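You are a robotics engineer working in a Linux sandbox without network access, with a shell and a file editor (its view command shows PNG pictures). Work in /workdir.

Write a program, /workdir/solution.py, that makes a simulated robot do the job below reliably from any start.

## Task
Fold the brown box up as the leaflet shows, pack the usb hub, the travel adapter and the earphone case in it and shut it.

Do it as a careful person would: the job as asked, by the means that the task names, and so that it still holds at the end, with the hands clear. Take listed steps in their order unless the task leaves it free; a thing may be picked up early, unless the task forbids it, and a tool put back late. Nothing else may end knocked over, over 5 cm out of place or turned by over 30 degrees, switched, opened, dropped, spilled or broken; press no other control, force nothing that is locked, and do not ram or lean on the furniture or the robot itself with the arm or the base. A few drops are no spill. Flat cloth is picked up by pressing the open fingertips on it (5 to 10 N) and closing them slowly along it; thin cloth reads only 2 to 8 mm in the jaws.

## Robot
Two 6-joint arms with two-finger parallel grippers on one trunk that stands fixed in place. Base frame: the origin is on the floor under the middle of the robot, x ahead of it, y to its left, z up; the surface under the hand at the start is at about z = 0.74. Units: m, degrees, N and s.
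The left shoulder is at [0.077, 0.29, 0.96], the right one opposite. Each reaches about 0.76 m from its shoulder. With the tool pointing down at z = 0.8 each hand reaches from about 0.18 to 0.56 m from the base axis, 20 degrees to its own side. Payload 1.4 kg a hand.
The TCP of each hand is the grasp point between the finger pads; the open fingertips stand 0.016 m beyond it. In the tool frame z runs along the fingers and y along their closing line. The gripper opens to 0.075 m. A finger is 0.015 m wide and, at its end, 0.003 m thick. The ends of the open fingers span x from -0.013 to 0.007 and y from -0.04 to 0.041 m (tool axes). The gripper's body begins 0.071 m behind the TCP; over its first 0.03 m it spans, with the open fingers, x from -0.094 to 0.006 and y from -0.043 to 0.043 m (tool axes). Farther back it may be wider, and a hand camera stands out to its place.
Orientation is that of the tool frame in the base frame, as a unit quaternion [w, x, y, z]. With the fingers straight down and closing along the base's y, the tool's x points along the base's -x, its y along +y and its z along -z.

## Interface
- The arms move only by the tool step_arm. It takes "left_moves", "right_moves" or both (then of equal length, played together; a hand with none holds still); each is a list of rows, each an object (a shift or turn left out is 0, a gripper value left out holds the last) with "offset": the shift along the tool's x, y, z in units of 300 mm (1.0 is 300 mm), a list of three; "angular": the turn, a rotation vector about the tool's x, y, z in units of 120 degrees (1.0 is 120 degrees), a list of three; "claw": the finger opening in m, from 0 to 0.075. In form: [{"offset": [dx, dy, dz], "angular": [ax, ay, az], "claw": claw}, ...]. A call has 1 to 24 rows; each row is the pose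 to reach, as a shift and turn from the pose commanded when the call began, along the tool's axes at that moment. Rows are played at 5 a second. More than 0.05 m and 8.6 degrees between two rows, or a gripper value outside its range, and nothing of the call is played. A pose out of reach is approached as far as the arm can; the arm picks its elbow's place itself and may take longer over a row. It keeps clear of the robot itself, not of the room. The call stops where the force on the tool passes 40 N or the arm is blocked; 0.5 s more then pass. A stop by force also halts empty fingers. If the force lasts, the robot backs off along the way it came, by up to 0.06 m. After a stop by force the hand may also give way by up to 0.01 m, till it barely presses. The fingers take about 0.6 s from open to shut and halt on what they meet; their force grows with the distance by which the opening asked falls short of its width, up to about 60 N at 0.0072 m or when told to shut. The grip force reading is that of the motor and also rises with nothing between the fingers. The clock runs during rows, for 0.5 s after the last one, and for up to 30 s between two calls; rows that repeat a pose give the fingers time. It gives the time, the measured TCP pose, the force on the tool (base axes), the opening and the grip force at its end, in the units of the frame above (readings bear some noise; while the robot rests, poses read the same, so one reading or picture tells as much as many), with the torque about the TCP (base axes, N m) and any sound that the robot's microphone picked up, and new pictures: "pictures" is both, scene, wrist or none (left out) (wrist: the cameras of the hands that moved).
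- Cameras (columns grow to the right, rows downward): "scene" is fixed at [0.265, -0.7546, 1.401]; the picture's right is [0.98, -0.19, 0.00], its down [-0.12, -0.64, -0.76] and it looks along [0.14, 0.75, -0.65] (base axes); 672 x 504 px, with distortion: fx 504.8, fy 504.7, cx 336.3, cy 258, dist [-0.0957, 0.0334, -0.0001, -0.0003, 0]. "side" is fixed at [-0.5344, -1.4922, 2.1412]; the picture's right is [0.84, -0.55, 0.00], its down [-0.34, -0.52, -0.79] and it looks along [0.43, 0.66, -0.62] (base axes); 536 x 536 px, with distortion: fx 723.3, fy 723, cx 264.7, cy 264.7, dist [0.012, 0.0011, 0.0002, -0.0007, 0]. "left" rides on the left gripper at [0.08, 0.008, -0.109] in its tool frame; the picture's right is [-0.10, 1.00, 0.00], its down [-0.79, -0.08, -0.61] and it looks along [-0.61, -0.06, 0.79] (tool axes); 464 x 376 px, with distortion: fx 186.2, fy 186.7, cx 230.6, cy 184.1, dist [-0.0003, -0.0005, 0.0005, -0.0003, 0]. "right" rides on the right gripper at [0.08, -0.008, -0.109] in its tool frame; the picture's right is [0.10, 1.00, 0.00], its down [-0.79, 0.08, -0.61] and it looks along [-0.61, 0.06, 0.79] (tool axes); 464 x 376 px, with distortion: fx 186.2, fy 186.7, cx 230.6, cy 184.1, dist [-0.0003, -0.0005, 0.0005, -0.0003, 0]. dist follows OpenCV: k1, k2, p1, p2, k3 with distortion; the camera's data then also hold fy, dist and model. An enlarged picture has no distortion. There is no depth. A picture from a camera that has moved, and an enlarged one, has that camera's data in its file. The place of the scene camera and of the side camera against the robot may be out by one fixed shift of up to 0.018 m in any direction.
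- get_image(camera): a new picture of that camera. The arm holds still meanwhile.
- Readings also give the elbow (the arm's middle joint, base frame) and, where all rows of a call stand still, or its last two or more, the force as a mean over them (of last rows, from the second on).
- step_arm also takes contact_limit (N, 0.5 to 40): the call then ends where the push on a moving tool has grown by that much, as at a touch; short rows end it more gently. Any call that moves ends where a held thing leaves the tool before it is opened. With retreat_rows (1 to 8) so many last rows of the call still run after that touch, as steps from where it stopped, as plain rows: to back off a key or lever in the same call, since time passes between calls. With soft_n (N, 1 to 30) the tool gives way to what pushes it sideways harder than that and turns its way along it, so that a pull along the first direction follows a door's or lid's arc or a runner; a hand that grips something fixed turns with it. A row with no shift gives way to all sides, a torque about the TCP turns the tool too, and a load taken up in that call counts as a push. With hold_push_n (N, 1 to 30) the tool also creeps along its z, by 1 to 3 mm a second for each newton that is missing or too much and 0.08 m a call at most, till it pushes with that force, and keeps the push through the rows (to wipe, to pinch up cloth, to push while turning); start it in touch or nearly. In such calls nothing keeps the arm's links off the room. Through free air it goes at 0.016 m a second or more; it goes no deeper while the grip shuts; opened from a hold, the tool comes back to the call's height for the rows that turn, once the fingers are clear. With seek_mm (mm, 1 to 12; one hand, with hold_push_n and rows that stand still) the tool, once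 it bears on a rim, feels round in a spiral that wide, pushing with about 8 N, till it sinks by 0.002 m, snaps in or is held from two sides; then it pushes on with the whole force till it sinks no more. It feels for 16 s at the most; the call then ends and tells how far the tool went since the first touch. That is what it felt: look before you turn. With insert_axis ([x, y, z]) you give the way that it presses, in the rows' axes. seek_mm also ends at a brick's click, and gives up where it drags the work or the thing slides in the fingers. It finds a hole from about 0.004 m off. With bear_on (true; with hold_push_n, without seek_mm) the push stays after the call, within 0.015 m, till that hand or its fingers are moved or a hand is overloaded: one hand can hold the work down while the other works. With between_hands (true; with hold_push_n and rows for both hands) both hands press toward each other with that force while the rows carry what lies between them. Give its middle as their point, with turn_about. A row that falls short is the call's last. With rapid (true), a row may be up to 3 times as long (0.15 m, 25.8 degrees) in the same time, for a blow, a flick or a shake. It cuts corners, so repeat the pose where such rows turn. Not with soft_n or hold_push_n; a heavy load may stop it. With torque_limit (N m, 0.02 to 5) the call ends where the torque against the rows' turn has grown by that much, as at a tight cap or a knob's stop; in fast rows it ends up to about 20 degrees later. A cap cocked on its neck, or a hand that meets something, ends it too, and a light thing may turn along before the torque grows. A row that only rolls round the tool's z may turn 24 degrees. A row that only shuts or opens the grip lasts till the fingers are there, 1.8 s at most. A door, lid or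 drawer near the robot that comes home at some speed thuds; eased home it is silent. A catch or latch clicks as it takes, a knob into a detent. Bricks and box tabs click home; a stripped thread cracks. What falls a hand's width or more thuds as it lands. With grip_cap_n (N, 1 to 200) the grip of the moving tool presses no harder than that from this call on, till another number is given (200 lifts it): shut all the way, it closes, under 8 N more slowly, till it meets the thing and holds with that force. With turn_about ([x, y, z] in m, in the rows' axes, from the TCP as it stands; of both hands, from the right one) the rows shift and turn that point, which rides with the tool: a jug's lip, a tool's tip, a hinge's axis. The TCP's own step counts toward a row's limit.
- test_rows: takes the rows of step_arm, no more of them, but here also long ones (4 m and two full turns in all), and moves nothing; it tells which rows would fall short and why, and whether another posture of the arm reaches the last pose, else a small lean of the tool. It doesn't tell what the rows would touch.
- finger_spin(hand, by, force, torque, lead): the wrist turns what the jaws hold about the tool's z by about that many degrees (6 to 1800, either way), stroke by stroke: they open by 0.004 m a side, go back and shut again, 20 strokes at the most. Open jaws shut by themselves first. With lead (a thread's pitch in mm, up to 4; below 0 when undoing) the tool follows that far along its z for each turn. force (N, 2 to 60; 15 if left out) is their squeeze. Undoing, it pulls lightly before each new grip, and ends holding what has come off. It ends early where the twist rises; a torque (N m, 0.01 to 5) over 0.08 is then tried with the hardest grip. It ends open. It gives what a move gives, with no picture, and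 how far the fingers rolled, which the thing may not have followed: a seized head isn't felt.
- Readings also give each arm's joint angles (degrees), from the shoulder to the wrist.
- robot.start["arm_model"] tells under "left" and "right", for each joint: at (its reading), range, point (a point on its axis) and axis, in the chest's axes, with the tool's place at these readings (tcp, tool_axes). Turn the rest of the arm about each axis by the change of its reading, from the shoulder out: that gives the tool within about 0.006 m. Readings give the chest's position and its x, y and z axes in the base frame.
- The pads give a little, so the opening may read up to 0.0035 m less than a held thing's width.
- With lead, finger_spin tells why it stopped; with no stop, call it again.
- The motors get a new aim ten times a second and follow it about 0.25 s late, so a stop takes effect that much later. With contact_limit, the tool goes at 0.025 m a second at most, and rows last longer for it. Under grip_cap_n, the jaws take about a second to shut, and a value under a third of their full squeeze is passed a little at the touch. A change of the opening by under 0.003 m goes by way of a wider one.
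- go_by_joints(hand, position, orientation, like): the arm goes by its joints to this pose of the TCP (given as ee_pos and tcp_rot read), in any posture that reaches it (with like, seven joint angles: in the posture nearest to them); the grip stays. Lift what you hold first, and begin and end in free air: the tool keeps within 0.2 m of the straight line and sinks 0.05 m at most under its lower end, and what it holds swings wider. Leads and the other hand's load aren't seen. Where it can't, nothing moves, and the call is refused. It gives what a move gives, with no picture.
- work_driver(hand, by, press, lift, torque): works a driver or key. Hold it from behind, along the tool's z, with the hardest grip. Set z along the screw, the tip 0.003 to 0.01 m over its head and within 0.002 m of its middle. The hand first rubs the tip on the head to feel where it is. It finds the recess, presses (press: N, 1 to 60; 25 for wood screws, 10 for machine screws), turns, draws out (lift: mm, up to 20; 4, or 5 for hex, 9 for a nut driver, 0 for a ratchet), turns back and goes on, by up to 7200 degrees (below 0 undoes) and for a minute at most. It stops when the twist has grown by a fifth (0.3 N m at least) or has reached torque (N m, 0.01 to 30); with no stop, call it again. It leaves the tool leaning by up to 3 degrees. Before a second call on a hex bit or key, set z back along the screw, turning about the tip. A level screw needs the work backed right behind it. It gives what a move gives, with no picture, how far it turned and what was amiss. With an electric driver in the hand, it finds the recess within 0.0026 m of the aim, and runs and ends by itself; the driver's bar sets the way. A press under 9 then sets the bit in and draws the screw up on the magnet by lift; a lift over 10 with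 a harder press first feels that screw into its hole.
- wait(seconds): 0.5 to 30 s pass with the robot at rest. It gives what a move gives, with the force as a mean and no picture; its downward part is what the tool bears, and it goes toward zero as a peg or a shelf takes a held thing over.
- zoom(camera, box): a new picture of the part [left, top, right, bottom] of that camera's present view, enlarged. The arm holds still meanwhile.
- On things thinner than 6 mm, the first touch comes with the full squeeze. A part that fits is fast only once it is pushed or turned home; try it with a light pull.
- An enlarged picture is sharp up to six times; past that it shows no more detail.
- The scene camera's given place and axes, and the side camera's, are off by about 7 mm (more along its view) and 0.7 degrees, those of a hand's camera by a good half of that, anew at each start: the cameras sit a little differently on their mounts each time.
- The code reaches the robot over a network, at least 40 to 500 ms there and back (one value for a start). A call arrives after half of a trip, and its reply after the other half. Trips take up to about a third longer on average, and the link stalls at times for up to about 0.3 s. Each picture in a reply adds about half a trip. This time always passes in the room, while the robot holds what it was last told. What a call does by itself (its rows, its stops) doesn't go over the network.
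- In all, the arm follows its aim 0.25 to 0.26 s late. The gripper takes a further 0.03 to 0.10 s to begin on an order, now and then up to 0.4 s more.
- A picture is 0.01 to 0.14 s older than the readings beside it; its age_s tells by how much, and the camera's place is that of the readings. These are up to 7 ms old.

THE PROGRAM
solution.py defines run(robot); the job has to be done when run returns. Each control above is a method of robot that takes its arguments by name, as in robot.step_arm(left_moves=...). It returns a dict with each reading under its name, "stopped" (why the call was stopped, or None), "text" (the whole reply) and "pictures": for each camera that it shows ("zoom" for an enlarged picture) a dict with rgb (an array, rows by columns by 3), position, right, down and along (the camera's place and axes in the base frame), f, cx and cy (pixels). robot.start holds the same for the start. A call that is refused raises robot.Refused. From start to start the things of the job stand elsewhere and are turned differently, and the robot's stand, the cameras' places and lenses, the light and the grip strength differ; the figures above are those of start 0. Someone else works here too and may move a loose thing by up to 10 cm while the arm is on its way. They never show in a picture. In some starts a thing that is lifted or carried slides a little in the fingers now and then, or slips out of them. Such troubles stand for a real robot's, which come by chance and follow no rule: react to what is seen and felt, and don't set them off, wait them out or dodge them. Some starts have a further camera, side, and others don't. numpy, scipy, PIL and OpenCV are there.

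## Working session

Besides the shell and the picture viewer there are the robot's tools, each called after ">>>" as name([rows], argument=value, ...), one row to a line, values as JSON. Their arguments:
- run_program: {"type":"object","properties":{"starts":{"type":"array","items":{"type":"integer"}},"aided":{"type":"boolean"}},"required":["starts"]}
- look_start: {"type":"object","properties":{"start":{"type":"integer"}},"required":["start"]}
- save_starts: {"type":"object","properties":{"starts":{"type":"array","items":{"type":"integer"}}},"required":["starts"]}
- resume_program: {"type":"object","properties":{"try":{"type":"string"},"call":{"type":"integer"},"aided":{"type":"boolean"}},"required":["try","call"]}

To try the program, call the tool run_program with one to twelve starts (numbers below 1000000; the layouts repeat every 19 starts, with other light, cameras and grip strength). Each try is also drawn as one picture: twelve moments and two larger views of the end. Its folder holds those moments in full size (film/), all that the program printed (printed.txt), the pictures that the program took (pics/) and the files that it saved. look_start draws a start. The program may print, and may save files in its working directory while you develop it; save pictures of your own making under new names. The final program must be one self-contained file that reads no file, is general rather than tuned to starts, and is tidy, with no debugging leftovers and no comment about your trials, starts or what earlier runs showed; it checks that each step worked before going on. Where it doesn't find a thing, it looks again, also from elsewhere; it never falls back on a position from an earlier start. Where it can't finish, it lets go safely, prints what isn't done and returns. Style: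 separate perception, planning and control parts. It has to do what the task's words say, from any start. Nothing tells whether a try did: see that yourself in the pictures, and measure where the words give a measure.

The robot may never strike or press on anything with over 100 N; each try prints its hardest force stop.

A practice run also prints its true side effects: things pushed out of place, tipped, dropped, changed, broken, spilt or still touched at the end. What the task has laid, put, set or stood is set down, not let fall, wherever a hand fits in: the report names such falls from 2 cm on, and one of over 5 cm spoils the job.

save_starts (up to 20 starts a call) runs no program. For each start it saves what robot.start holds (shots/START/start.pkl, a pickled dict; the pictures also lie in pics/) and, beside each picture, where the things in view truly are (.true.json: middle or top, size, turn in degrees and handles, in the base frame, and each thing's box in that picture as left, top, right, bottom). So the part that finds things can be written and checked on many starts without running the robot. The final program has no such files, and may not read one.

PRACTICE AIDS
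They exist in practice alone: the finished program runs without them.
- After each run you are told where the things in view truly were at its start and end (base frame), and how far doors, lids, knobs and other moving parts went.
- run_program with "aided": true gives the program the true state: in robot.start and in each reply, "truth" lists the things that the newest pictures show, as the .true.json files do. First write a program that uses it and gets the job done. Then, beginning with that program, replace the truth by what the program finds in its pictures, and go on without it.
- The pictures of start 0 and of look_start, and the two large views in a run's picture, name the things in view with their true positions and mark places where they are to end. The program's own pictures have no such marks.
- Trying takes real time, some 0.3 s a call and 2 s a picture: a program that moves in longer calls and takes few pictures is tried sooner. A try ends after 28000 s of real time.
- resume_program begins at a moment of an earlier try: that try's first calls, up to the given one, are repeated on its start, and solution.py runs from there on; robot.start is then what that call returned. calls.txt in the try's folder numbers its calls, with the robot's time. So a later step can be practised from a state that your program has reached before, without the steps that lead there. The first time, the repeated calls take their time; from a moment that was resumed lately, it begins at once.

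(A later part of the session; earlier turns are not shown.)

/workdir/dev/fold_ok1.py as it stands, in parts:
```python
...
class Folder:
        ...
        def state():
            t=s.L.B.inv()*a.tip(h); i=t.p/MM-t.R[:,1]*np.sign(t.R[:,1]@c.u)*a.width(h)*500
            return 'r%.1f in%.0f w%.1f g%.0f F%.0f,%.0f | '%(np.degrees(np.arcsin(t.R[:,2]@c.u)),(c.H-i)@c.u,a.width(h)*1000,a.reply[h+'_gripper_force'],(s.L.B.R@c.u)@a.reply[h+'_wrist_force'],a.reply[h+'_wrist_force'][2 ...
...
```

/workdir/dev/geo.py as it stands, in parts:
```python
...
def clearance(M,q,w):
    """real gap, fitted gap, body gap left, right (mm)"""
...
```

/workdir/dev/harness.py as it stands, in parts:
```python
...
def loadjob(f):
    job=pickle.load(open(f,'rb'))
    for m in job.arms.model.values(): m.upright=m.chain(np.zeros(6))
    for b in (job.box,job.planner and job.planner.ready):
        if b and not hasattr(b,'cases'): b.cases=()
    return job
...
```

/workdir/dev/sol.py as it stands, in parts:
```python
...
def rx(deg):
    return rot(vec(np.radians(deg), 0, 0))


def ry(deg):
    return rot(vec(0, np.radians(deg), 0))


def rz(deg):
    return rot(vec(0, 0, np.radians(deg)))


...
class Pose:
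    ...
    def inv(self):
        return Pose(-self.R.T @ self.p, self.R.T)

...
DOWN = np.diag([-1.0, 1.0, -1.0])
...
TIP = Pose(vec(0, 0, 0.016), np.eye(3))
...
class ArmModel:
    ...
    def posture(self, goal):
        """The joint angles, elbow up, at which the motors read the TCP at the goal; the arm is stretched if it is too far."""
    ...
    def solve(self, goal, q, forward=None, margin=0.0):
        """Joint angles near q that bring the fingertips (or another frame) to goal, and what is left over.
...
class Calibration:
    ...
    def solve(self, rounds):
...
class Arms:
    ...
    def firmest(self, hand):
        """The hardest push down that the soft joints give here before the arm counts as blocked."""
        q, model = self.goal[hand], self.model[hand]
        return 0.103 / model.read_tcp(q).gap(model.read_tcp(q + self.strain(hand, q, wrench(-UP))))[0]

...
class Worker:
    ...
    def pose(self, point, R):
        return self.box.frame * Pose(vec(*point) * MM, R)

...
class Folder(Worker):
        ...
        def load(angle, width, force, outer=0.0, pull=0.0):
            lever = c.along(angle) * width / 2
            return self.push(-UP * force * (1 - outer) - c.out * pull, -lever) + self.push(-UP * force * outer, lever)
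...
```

```bash
cd /workdir; for r in 058 059 060 061 062 063 064 065; do echo "== $r"; grep -v "^  *MSG.*left the tool" runs/${r}_start0/printed.txt | tail -14 | cut -c1-210; done
```

```text
== 058
     ~^^^^^^^^^^^
  File "/workdir/dev/exp.py", line 30, in run
    front2(F)
    ~~~~~~^^^
  File "/workdir/dev/exp.py", line 11, in front2
    a.follow({h:[A(y,z,lean,w,f)]},step=0.004,turn=3,claw={h:w*MM})
    ~~~~~~~~^^^^^^^^^^^^^^^^^^^^^^^^^^^^^^^^^^^^^^^^^^^^^^^^^^^^^^^
  File "/workdir/dev/core.py", line 305, in follow
    self.play({h: p[1:] for h, p in paths.items()}, forces, **options)
    ~~~~~~~~~^^^^^^^^^^^^^^^^^^^^^^^^^^^^^^^^^^^^^^^^^^^^^^^^^^^^^^^^^
  File "/workdir/dev/core.py", line 281, in play
    raise Trouble(reply["stopped"] or "a pose is out of reach")
core.Trouble: stopped in row 4 (left hand): the held thing left the tool; the commanded pose is now the measured one

== 059
  MSG 272 2.32 times; it has an f, cx and cy of its own
[272] deep: l [-2.8 77.5 25.6] e[-2.8 -5.5  5.6] F[-2  0  5] w21.0 box [0.391, 0.057, 0.741] -2 tilt 0 Rs=88 Ls=88 Rfe=90 Lfe=90 Rbe=82 Lbe=83 fw=90 top=20 in=132
[274] shut20: l [-1.3 80.2 22.2] e[-1.3 -2.8  5.2] F[ 1  0 12] w13.0 box [0.391, 0.057, 0.741] -2 tilt 0 Rs=89 Ls=89 Rfe=90 Lfe=90 Rbe=82 Lbe=83 fw=90 top=45 in=126
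[276] shut40: l [-1.1 82.8 20.2] e[-1.1 -0.2  3.2] F[ 1 -1 11] w8.2 box [0.391, 0.057, 0.741] -2 tilt 0 Rs=89 Ls=89 Rfe=90 Lfe=90 Rbe=82 Lbe=83 fw=91 top=58 in=122
[278] shut60: l [-1.1 82.8 20.2] e[-1.1 -0.2  3.2] F[ 1 -1 13] w8.4 box [0.391, 0.057, 0.741] -2 tilt 0 Rs=89 Ls=89 Rfe=90 Lfe=90 Rbe=82 Lbe=83 fw=90 top=58 in=121
[280] wait: l [-1.2 82.7 20.2] e[-1.2 -0.3  3.2] F[ 2  0 12] w8.4 box [0.391, 0.058, 0.741] -2 tilt 0 Rs=89 Ls=89 Rfe=90 Lfe=90 Rbe=82 Lbe=83 fw=90 top=58 in=121
[282] pressed: l [-3.3 83.3 17.3] e[-3.3  0.3  0.3] F[ 0  0 29] w8.4 box [0.391, 0.058, 0.741] -2 tilt 0 Rs=89 Ls=89 Rfe=90 Lfe=90 Rbe=82 Lbe=83 fw=90 top=59 in=120
[284] 25: l [-3.3 83.3 17.3] e[-3.3  0.3  0.3] F[ 0  1 29] w8.4 box [0.391, 0.058, 0.741] -2 tilt 0 Rs=89 Ls=89 Rfe=90 Lfe=90 Rbe=82 Lbe=83 fw=90 top=59 in=120
[286] 15: l [-3.3 83.3 17.2] e[-3.3  0.3  0.2] F[ 0  0 29] w8.4 box [0.391, 0.058, 0.741] -2 tilt 0 Rs=89 Ls=89 Rfe=90 Lfe=90 Rbe=82 Lbe=83 fw=90 top=59 in=120
[288] 60: l [-3.4 83.2 17.2] e[-3.4  0.2  0.2] F[ 0  0 30] w8.4 box [0.391, 0.058, 0.741] -2 tilt 0 Rs=89 Ls=89 Rfe=90 Lfe=90 Rbe=82 Lbe=83 fw=90 top=60 in=120
[290] rest: l [-1.2 82.2 20.6] e[-1.2 -0.8  3.6] F[-1  0 10] w8.4 box [0.391, 0.058, 0.741] -2 tilt 0 Rs=89 Ls=89 Rfe=90 Lfe=90 Rbe=82 Lbe=83 fw=90 top=60 in=120
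[292] 16: l [-1.2 81.4 21.5] e[-1.2 -1.6  4.5] F[0 0 2] w16.4 box [0.391, 0.058, 0.741] -2 tilt 0 Rs=89 Ls=89 Rfe=90 Lfe=90 Rbe=82 Lbe=83 fw=90 top=52 in=117
== 060
[294] 20: r [-64.6  83.1  48.2] e[-2.6 -2.9 -5.8] F[-2 -1 21] w0.0 box [0.393, 0.06, 0.742] -3 tilt 0 Rs=89 Ls=89 Rfe=90 Lfe=90 Rbe=82 Lbe=83 fw=90 top=80 in=100
  MSG 295 stopped in row 8 (right hand): the arm was blocked (hand on something outside); the commanded pose is now the measured one
  front2(F)
    ~~~~~~^^^
  File "/workdir/dev/exp.py", line 22, in front2
    a.follow({'right':[(s.P((-62,86,54),R),s.N((0,0,-f)))]},step=0.004,rest=5); zoom('%d'%f,['right'])
    ~~~~~~~~^^^^^^^^^^^^^^^^^^^^^^^^^^^^^^^^^^^^^^^^^^^^^^^^^^^^^^^^^^^^^^^^^^
  File "/workdir/dev/core.py", line 318, in follow
    self.play({h: p[1:] for h, p in paths.items()}, forces, **options)
    ~~~~~~~~~^^^^^^^^^^^^^^^^^^^^^^^^^^^^^^^^^^^^^^^^^^^^^^^^^^^^^^^^^
  File "/workdir/dev/core.py", line 292, in play
    raise Trouble(reply["stopped"] or "a pose is out of reach")
core.Trouble: stopped in row 8 (right hand): the arm was blocked (hand on something outside); the commanded pose is now the measured one

== 061
  MSG 284 heard: click, click
17 2
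.mark('front'); F.lidparts(); F.shut()
    ~~~~~~~~^^
  File "/workdir/dev/fold.py", line 191, in front2
    a.grip(h,0.03); s.rise(h); s.L.hand(h,'front'); s.L.say('front',[])
                    ~~~~~~^^^
  File "/workdir/dev/fold.py", line 26, in rise
    if p[2]<z: s.a.follow({h:[s.P(p,R),s.P(p+UP*6,R),s.P([p[0],p[1],z],R)]},step=0.025,**k)
               ~~~~~~~~~~^^^^^^^^^^^^^^^^^^^^^^^^^^^^^^^^^^^^^^^^^^^^^^^^^^^^^^^^^^^^^^^^^^
  File "/workdir/dev/core.py", line 316, in follow
    raise Trouble("a pose is out of the %s arm's reach (%d, %s, %s)" % (h, i, miss, np.degrees(q)))
core.Trouble: a pose is out of the left arm's reach (2, 0.00532431404225642, [20.  57.8 55.8 85.1 83.2 16.3])

== 062
  MSG 283 right hand out of reach, approached as far as the arm can: row 4 (row 4: the arm would meet the other arm; short by 0.029 m and 5.0 degrees)
  MSG 286 stopped in row 12 (right hand): the arm was blocked (hand on the other arm); the commanded pose is now the measured one
 ~~~~~~~~^^
  File "/workdir/dev/fold.py", line 188, in front2
    a.follow({'right':[(s.P((-62,y,51),R),s.N((0,0,-f)))]},step=0.004,rest=4); print(f,a.reply['text'].count('click'))
    ~~~~~~~~^^^^^^^^^^^^^^^^^^^^^^^^^^^^^^^^^^^^^^^^^^^^^^^^^^^^^^^^^^^^^^^^^
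  File "/workdir/dev/core.py", line 319, in follow
    self.play({h: p[1:] for h, p in paths.items()}, forces, **options)
    ~~~~~~~~~^^^^^^^^^^^^^^^^^^^^^^^^^^^^^^^^^^^^^^^^^^^^^^^^^^^^^^^^^
  File "/workdir/dev/core.py", line 293, in play
    raise Trouble(reply["stopped"] or "a pose is out of reach")
core.Trouble: stopped in row 12 (right hand): the arm was blocked (hand on the other arm); the commanded pose is now the measured one

== 063
left [ 5.  98.8 26.9] [-0.5 19.7 -3.2] 0.0101
right [-30.1 108.4 197.7] [ 62.1  13.2 -33.9] 0.0
[  6.4  33.8 169.1 151. ]
  MSG 264 4.71 times; it has an f, cx and cy of its own
  MSG 265 5.07 times; it has an f, cx and cy of its own
[267] : l [ 5.  98.8 26.9] e[0. 0. 0.] F[-1  6  0] w10.1 r [-30.1 108.4 197.7] e[0. 0. 0.] F[-3 -9  2] w0.0 box [0.394, 0.075, 0.742] -5 tilt 0 Rs=89 Ls=89 Rfe=90 Lfe=90 Rbe=82 Lbe=83 fw=90 top=54 in=121
== 064
17 0
  MSG 282 heard: click, click
  MSG 282 stopped in row 7 (right hand): the arm was blocked; the commanded pose is now the measured one
f.play({h: p[1:] for h, p in paths.items()}, forces, **options)
    ~~~~~~~~~^^^^^^^^^^^^^^^^^^^^^^^^^^^^^^^^^^^^^^^^^^^^^^^^^^^^^^^^^
  File "/workdir/dev/core.py", line 298, in play
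    self.send([{h: c[min(i, len(c) - 1)] for h, c in todo.items()}
    ~~~~~~~~~^^^^^^^^^^^^^^^^^^^^^^^^^^^^^^^^^^^^^^^^^^^^^^^^^^^^^
               for i in range(max(map(len, todo.values())) + rest)], **options)
               ^^^^^^^^^^^^^^^^^^^^^^^^^^^^^^^^^^^^^^^^^^^^^^^^^^^^^^^^^^^^^^^^
  File "/workdir/dev/core.py", line 290, in send
    raise Trouble(reply["stopped"] or "a pose is out of reach")
core.Trouble: stopped in row 7 (right hand): the arm was blocked; the commanded pose is now the measured one

== 065
[304] bitten: box [0.389, 0.061, 0.741] -3 tilt 0 Rfe=90 Rbe=82 Lbe=83 fw=90 top=78 in=101 Rw=1 flap=8
bite r-2.8 in10.4 w51.0 g10 | r3.3 in10.1 w50.6 g8 | r16.2 in10.5 w49.3 g8 | r32.1 in10.9 w46.4 g6 |  True
[317] bitten: box [0.389, 0.058, 0.742] -3 tilt 0 Rfe=90 Rbe=82 Lbe=83 fw=90 top=78 in=101 Rw=1 flap=25
  MSG 322 stopped in row 6 (right hand): the force on the tool passed its limit at 40 N (the readings are from after the stop); the commanded pose is now the measured one
  ~~~~~~~~~^^^^^^^^^^^^^^^^^^^^^^^^^^^^^^^^^^^^^^^^^^^^^^^^^^^^^^^^^
  File "/workdir/dev/core.py", line 303, in play
    self.send([{h: c[min(i, len(c) - 1)] for h, c in todo.items()}
    ~~~~~~~~~^^^^^^^^^^^^^^^^^^^^^^^^^^^^^^^^^^^^^^^^^^^^^^^^^^^^^
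               for i in range(max(map(len, todo.values())) + rest)], **options)
               ^^^^^^^^^^^^^^^^^^^^^^^^^^^^^^^^^^^^^^^^^^^^^^^^^^^^^^^^^^^^^^^^
  File "/workdir/dev/core.py", line 295, in send
    raise Trouble(reply["stopped"] or "a pose is out of reach")
core.Trouble: stopped in row 6 (right hand): the force on the tool passed its limit at 40 N (the readings are from after the stop); the commanded pose is now the measured one
```

```bash
cd /workdir; for r in 088_start0 092_start1 092_start3; do echo "== $r"; sed -n '/STEP 10/,/STEP 11/p' runs/$r/log.txt | grep -v "left the tool" | cut -c1-190 | head -48; done
```

```text
== 088_start0
[353 715] STEP 10 lock the front wall real 1242 cpu 12
[353 715]  drag [395.  20.   0.]
[359 728]  look l 392 19 -0.7 (401 19 0) Nbe=87 Fbe=89 in=11(13) a132/0.92
[364 736]  look l 394 19 -0.4 (401 19 0) Nbe=87(92) a206/0.94
[389 788]   MSG stopped in row 7 (right hand): the arm was blocked (hand on something outside); the commanded pose is now the measured one
[395 797]  look l 397 25 -1.7 (404 -2 -1) Ns=88(87) Fbe=89(90) fw=15(1) top=24(0) in=52(13) a112/0.65
[395 797]  LET GO  line 1775, in lock_front <-  line 1707, in attempt <- Traceback (most recent call last): sol.Trouble: the tabs haven't clicked
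[404 811]  look l 398 2 -1.3 (404 -2 -1) Fbe=89 fw=-50(1) top=26(0) in=69(13) a173/0.81
[420 843]  LET GO  line 1191, in follow <-  line 1611, in click_wall <-  line 1769, in lock_front <-  line 1707, in attempt sol.Trouble: a pose is out of the left arm's reach
[428 855]  look l 400 11 -2.3 (405 -21 -2) fw=90(0) top=77(0) in=102(14) bw=2 a124/0.54
[443 882] FAILED Traceback (most recent call last):
  File "/workdir/dev/harness.py", line 70, in drive
    job.attempt(step); job.next+=1
    ~~~~~~~~~~~^^^^^^
  File "/workdir/dev/sol.py", line 1707, in attempt
    return action()
  File "/workdir/dev/sol.py", line 1769, in lock_front
    self.click_wall()
    ~~~~~~~~~~~~~~~^^
  File "/workdir/dev/sol.py", line 1611, in click_wall
    arms.follow({"left": loose(76, 26, 13, 20)}, turn=3)
    ~~~~~~~~~~~^^^^^^^^^^^^^^^^^^^^^^^^^^^^^^^^^^^^^^^^^
  File "/workdir/dev/sol.py", line 1191, in follow
    raise Trouble("a pose is out of the %s arm's reach" % h)
sol.Trouble: a pose is out of the left arm's reach

== 092_start1
[304 661] STEP 10 lock the front wall real 965 cpu 13
[308 668]  look l 397 30 -1.6 (405 24 -2) Nfe=87(86) Nbe=87 in=20(21) a213/0.96
[326 708]  LET GO  line 1633, in roll_wall <-  line 1804, in lock_front <-  line 1742, in attempt <- Traceback (most recent call last): sol.Trouble: the front wall isn't rolled in
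[337 728]  look l 397 7 -1.9 (404 -1 -2) Ns=82(81) Nfe=87(86) Fbe=88 fw=56(54) top=11(27) in=45(23) a178/0.91
[337 728]  drag [395.  30.   0.]
[343 741]  look l 394 24 -0.2 (402 18 -1) Nfe=87(86) Nbe=87(92) Fbe=90(93) fw=56(52) top=11(27) in=36(23) a155/0.99
[382 816]   MSG stopped in row 7 (right hand): the arm was blocked; the commanded pose is now the measured one
[385 822]   MSG stopped in row 14 (right hand): the arm was blocked; the commanded pose is now the measured one
[390 832]  LET GO  line 1807, in lock_front <-  line 1742, in attempt <- Traceback (most recent call last): sol.Trouble: the tabs haven't clicked
[399 847]  look l 393 16 -1.2 (398 10 -1) Ns=84(85) Fs=82(81) Nbe=87 fw=90(54) top=78(37) in=101(71) a192/0.97
[427 910]   MSG stopped in row 7 (right hand): the arm was blocked; the commanded pose is now the measured one
[430 916]   MSG stopped in row 14 (right hand): the arm was blocked; the commanded pose is now the measured one
[435 926] FAILED Traceback (most recent call last):
  File "/workdir/dev/harness.py", line 72, in drive
    job.attempt(step); job.next+=1
    ~~~~~~~~~~~^^^^^^
  File "/workdir/dev/sol.py", line 1742, in attempt
    return action()
  File "/workdir/dev/sol.py", line 1807, in lock_front
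    raise Trouble("the tabs haven't clicked")
sol.Trouble: the tabs haven't clicked

== 092_start3
[407 824] STEP 10 lock the front wall real 1205 cpu 28
[411 831]  look l 426 103 3.4 (430 97 3) Nbe=87 a213/0.94
[411 831]  drag [395.  60.   0.]
[417 845]  look l 397 68 1.0 (401 62 0) Fbe=88 a134/0.90
[442 904]   MSG stopped in row 10 (right hand): the arm was blocked; the commanded pose is now the measured one
[445 910]   MSG stopped in row 12 (right hand): the arm was blocked; the commanded pose is now the measured one
[448 915]   MSG stopped in row 13 (right hand): the arm was blocked; the commanded pose is now the measured one
[453 922]   MSG stopped in row 14 (right hand): the arm was blocked; the commanded pose is now the measured one
[461 933]  LET GO  line 1807, in lock_front <-  line 1742, in attempt <- Traceback (most recent call last): sol.Trouble: the tabs haven't clicked
[470 946]  look l 394 53 1.4 (404 49 0) Ns=95(84) Fs=85(86) fw=90(52) top=78(37) in=101(72) flap=-2(0) a152/0.80
[487 982]  LET GO  line 1633, in roll_wall <-  line 1804, in lock_front <-  line 1742, in attempt <- Traceback (most recent call last): sol.Trouble: the front wall isn't rolled in
[499 1001]  look l 397 51 1.2 (404 48 0) fw=51(52) top=22(22) in=62(71) flap=-3(0) a154/0.90
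[532 1066]   MSG stopped in row 7 (right hand): the arm was blocked (hand on something outside); the commanded pose is now the measured one
[535 1071]   MSG heard: click, click
[535 1071]   MSG stopped in row 13 (right hand): the arm was blocked (hand on something outside); the commanded pose is now the measured one
[541 1080]  look l 395 60 -0.7 (403 53 -1) Ns=93(85) Fs=85(89) Nfe=88(-64) Ffe=86(90) Nbe=87(4) Fbe=88(90) fw=93(90) top=78(79) in=101(100) flap=-3 a102/0.91
[541 1080] STEP 11 fold the flap real 1608 cpu 30
```

```bash
cd /workdir/dev; cat > cl3.py <<'EOF'
from harness import *
import geo
job=loadjob('/workdir/runs/096_start2/at_398.pkl'); a=job.arms; print(job.box.state[:3])
def sol_(h,p):
    m=a.model[h]; q=m.posture(p*TIP.inv()); return m.solve(p,q,margin=.05)
for by in (0.02,0.06,0.1):
  job.box.state[:3]=(0.388,by,0)
  for lx,ll in ((0,20),(20,12),(35,5),(35,12)):
    ql,e=sol_('left',job.pose((lx,83,28),ry(ll)@DOWN)); a.goal['left']=ql
    o='y%.2f L x%d l%d e%.0f F%.0f |'%(by,lx,ll,e*1e3,a.firmest('left'))
    for lean,turn in ((45,-45),(35,-45),(25,-45),(35,-60),(35,-80),(35,0)):
        qr,e=sol_('right',job.pose((-62,89,54),rx(lean)@rz(turn)@DOWN)); a.goal['right']=qr
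        c=geo.clearance(a.model,{'left':ql,'right':qr},{'left':.01,'right':0})
        o+=' %d/%d: F%.0f %s%s'%(lean,turn,a.firmest('right'),c[:2].astype(int),'!' if e>.002 else '')
    print(o)
EOF
timeout -s INT 100 python -u cl3.py; grep -n "^44[01] \|^44[2-4] " /workdir/runs/096_start2/calls.txt | cut -c1-300
```

```text
[0.4 0.  1.1]
y0.02 L x0 l20 e0 F28 | 45/-45: F15 [23 41] 35/-45: F15 [ 8 40] 25/-45: F16 [-1 21] 35/-60: F15 [15 34] 35/-80: F15 [12 30]! 35/0: F16 [-15  11]
y0.02 L x20 l12 e0 F34 | 45/-45: F15 [18 43] 35/-45: F15 [ 2 43] 25/-45: F16 [-8 20] 35/-60: F15 [ 9 36] 35/-80: F15 [ 9 30]! 35/0: F16 [-8 10]
y0.02 L x35 l5 e0 F37 | 45/-45: F15 [11 48] 35/-45: F15 [-3 39] 25/-45: F16 [-16  18] 35/-60: F15 [ 2 42] 35/-80: F15 [ 7 36]! 35/0: F16 [-12   9]
y0.02 L x35 l12 e0 F32 | 45/-45: F15 [20 51] 35/-45: F15 [ 5 38] 25/-45: F16 [-5 32] 35/-60: F15 [10 47] 35/-80: F15 [15 44]! 35/0: F16 [ 1 21]
y0.06 L x0 l20 e0 F29 | 45/-45: F13 [23 41] 35/-45: F14 [ 8 40] 25/-45: F15 [-2 22] 35/-60: F13 [14 35] 35/-80: F14 [10 31]! 35/0: F15 [-15  12]
y0.06 L x20 l12 e0 F35 | 45/-45: F13 [17 43] 35/-45: F14 [ 2 42] 25/-45: F15 [-9 20] 35/-60: F13 [ 8 37] 35/-80: F14 [ 7 26]! 35/0: F15 [-8 10]
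y0.06 L x35 l5 e0 F40 | 45/-45: F13 [11 48] 35/-45: F14 [-4 40] 25/-45: F15 [-17  16] 35/-60: F13 [ 2 43] 35/-80: F14 [ 5 34]! 35/0: F15 [-12   7]
y0.06 L x35 l12 e0 F34 | 45/-45: F13 [19 50] 35/-45: F14 [ 5 37] 25/-45: F15 [-5 32] 35/-60: F13 [10 48] 35/-80: F14 [12 41]! 35/0: F15 [ 1 21]
y0.10 L x0 l20 e0 F30 | 45/-45: F12 [22 42] 35/-45: F13 [ 7 40] 25/-45: F14 [-2 24] 35/-60: F12 [14 35] 35/-80: F13 [ 8 33]! 35/0: F14 [-15  14]
y0.10 L x20 l12 e0 F37 | 45/-45: F12 [17 44] 35/-45: F13 [ 1 42] 25/-45: F14 [-9 20] 35/-60: F12 [ 8 38] 35/-80: F13 [ 6 27]! 35/0: F14 [-9 10]
y0.10 L x35 l5 e0 F42 | 45/-45: F12 [11 49] 35/-45: F13 [-4 39] 25/-45: F14 [-18  15] 35/-60: F12 [ 1 44] 35/-80: F13 [ 3 33]! 35/0: F14 [-12   5]
y0.10 L x35 l12 e0 F35 | 45/-45: F12 [19 50] 35/-45: F13 [ 4 36] 25/-45: F14 [-5 33] 35/-60: F12 [10 49] 35/-80: F13 [10 40]! 35/0: F14 [ 1 22]
440:440 918.6 s go_by_joints
441:441 921.7 s step_arm
442:442 922.4 s go_by_joints
443:443 923.2 s go_by_joints
444:444 927.3 s step_arm
```

```bash
cd /workdir; grep -h "out of reach, appr" runs/09*/log.txt | cut -c1-260; python -c "
import pickle;print(pickle.load(open('dev/spheres.pkl','rb'))[-1])"; sed -n '/STEP 1 /,$p' runs/096_start9/log.txt | cut -c1-200 | head -24;  sed -n '/STEP 1 /,$p' runs/096_start6/log.txt | cut -c1-200 | grep -A3 drag | head; sed -n '/STEP 1 /,/STEP 2/p' runs/096_start11/log.txt | cut -c1-200; sed -n '/STEP 15/,$p' runs/096_start12/log.txt | cut -c1-200 | head -12
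```

```text
[62 120]   MSG right hand out of reach, approached as far as the arm can: row 1 (row 1: the arm can't take that pose from this posture; short by 0.0 m and 3.0 degrees)
[357 748]   MSG right hand out of reach, approached as far as the arm can: row 1 (row 1: the arm can't take that pose from this posture; short by 0.0 m and 4.0 degrees)
[83 176]   MSG left hand out of reach, approached as far as the arm can: row 6 (row 6: the arm would meet the robot's body; short by 0.007 m and 1.0 degrees)
[99 205]   MSG left hand out of reach, approached as far as the arm can: row 6 (row 6: the arm would meet the robot's body; short by 0.003 m and 0.0 degrees)
[115 235]   MSG left hand out of reach, approached as far as the arm can: row 7 (row 7: the arm would meet the robot's body; short by 0.004 m and 1.0 degrees)
[82 140]   MSG right hand out of reach, approached as far as the arm can: row 6 (row 6: the arm would meet the robot's body; short by 0.025 m and 0.0 degrees)
[96 159]   MSG right hand out of reach, approached as far as the arm can: row 6 (row 6: the arm would meet the robot's body; short by 0.018 m and 0.0 degrees)
[110 178]   MSG right hand out of reach, approached as far as the arm can: row 6 (row 6: the arm would meet the robot's body; short by 0.022 m and 0.0 degrees)
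[184.76419205 827.47031861 862.43415782]
[25 30] STEP 1 make room real 40 cpu 3
[25 30]  move usb [522.2 102.7   2.5] (525 104 -177 z9) l head 2 lean 10 open 58 to [490. 330.   0.]
[39 60]   now usb [487.  330.7  -2. ] (491 333 -180 z9)
[39 60]  move tra [504.9 -44.7 162. ] (509 -44 167 z14) l head -18 lean 25 open 66 to [360. 330. 180.]
[52 84]   now tra [354.8 329.2 181. ] (356 331 -180 z14)
[52 84]  move ear [ 448.6 -263.7   36. ] (454 -265 38 z12) r head 36 lean 0 open 70 to [420.   0.   0.]
[65 107]   now ear [419.3   0.    0. ] (422 -1 0 z15)
[65 107]  move ear [419.3   0.    0. ] (422 -1 0 z15) l head 0 lean 0 open 70 to [270. 330. 280.]
[79 135]   now ear [268.5 330.  278. ] (272 332 -80 z12)
[81 138]  look l 303 5 -33.4 (309 4 -33) a121/1.00
[81 138]  drag [360.  50.   0.]
[82 140]   MSG right hand out of reach, approached as far as the arm can: row 6 (row 6: the arm would meet the robot's body; short by 0.025 m and 0.0 degrees)
[84 141]  LET GO  line 1206, in send <-  line 1214, in play <-  line 1239, in follow <-  line 1298, in travel sol.Trouble: a pose is out of reach
[95 157]  look l 306 5 -33.3 (309 4 -33) a119/0.99
[95 157]  drag [360.  50.   0.]
[96 159]   MSG right hand out of reach, approached as far as the arm can: row 6 (row 6: the arm would meet the robot's body; short by 0.018 m and 0.0 degrees)
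[98 160]  LET GO  line 1206, in send <-  line 1214, in play <-  line 1239, in follow <-  line 1298, in travel sol.Trouble: a pose is out of reach
[109 176]  look l 305 5 -33.2 (309 4 -33) a119/1.00
[109 176]  drag [360.  50.   0.]
[110 178]   MSG right hand out of reach, approached as far as the arm can: row 6 (row 6: the arm would meet the robot's body; short by 0.022 m and 0.0 degrees)
[112 179] FAILED     ~~~~~~~~~~~^^^^^^^^^^^^^^^^^^^^^^^^^^^^^^^^^^^^^^^^^^^^^^^^^^^^^^^^^^^^^^^^^^^^^^^^^
                claw={h: claw for h in goals}, grip_cap_n=200)
                ^^^^^^^^^^^^^^^^^^^^^^^^^^^^^^^^^^^^^^^^^^^^^^
  File "/workdir/dev/sol.py", line 1239, in follow
[80 168]  drag [360.  50.   0.]
[83 176]   MSG left hand out of reach, approached as far as the arm can: row 6 (row 6: the arm would meet the robot's body; short by 0.007 m and 1.0 degrees)
[85 178]  LET GO  line 1206, in send <-  line 1214, in play <-  line 1239, in follow <-  line 1452, in drag sol.Trouble: a pose is out of reach
[96 197]  look l 299 -2 22.6 (304 0 23) a123/1.00
[96 197]  drag [360.  50.   0.]
[99 205]   MSG left hand out of reach, approached as far as the arm can: row 6 (row 6: the arm would meet the robot's body; short by 0.003 m and 0.0 degrees)
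[101 207]  LET GO  line 1206, in send <-  line 1214, in play <-  line 1239, in follow <-  line 1452, in drag sol.Trouble: a pose is out of reach
[112 227]  look l 300 -2 22.8 (304 0 23) a124/1.00
[112 227]  drag [360.  50.   0.]
[115 235]   MSG left hand out of reach, approached as far as the arm can: row 7 (row 7: the arm would meet the robot's body; short by 0.004 m and 1.0 degrees)
[25 36] STEP 1 make room real 42 cpu 3
[25 36]  move usb [559.4 153.9 120. ] (574 154 -62 z9) l head -60 lean 18 open 58 to [350. 380. 180.]
[39 69]   now usb [344.  378.5 178. ] (358 382 -1 z9)
[39 69]  move tra [461.3 305.2  86.5] (476 306 -91 z14) l head 86 lean 0 open 66 to [470. 330.   0.]
[49 92]   now tra [469.3 328.5  -1. ] (487 331 179 z14)
[49 92]  move ear [557.8 -22.3  65. ] (573 -25 65 z12) r head 65 lean 32 open 70 to [460.   0.   0.]
[62 120]   MSG right hand out of reach, approached as far as the arm can: row 1 (row 1: the arm can't take that pose from this posture; short by 0.0 m and 3.0 degrees)
[64 122]  LET GO  line 1206, in send <-  line 1255, in grip <-  line 1432, in move_item <- Traceback (most recent call last): sol.Trouble: a pose is out of reach
[69 131]  FIND earphone case
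[74 140]   now ear [455.   -0.4   3.5] (470 -2 1 z15)
[74 140]  move ear [455.   -0.4   3.5] (470 -2 1 z15) l head 4 lean 18 open 70 to [570. 370.   0.]
[88 171]   now ear [565.5 367.7   0. ] (584 370 -1 z12)
[90 175]  look l 326 17 6.9 (341 15 7) a135/1.00
[90 175]  drag [360.  50.   0.]
[96 190]  look l 355 53 1.2 (371 51 1) a109/0.99
[96 190] STEP 2 measure the blank real 206 cpu 5
[661 1458] STEP 15 pack the items real 1541 cpu 20
[661 1458]  move usb [487.8 327.7   0. ] (494 334 0 z9) l head 0 lean 0 open 58 to [380.9  17.6  -1.9]
[674 1484]   now usb [374.9  19.1  -2.9] (381 18 -2 z12)
[674 1484]  move tra [607.  349.2 180. ] (614 354 0 z14) l head -0 lean 25 open 66 to [415.   80.5 178.1]
[687 1511]   now tra [409.   84.2 177.1] (415 85 -2 z17)
[687 1511]  move ear [357.8 328.5 182. ] (361 333 0 z12) l head 2 lean 0 open 70 to [360. 300. 180.]
[701 1535]   now ear [354. 300. 178.] (360 304 0 z12)
[701 1535]  move ear [354. 300. 178.] (360 304 0 z12) l head -2 lean 0 open 70 to [360. 300. 180.]
[713 1554]   now ear [351.  299.3 181. ] (357 304 0 z12)
[713 1554]  move ear [351.  299.3 181. ] (357 304 0 z12) l head 1 lean 0 open 70 to [360. 300. 180.]
[724 1572]   now ear [357.8 300.  179. ] (363 304 -1 z12)
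[724 1572]  move ear [357.8 300.  179. ] (363 304 -1 z12) l head -1 lean 0 open 70 to [360. 300. 180.]
```

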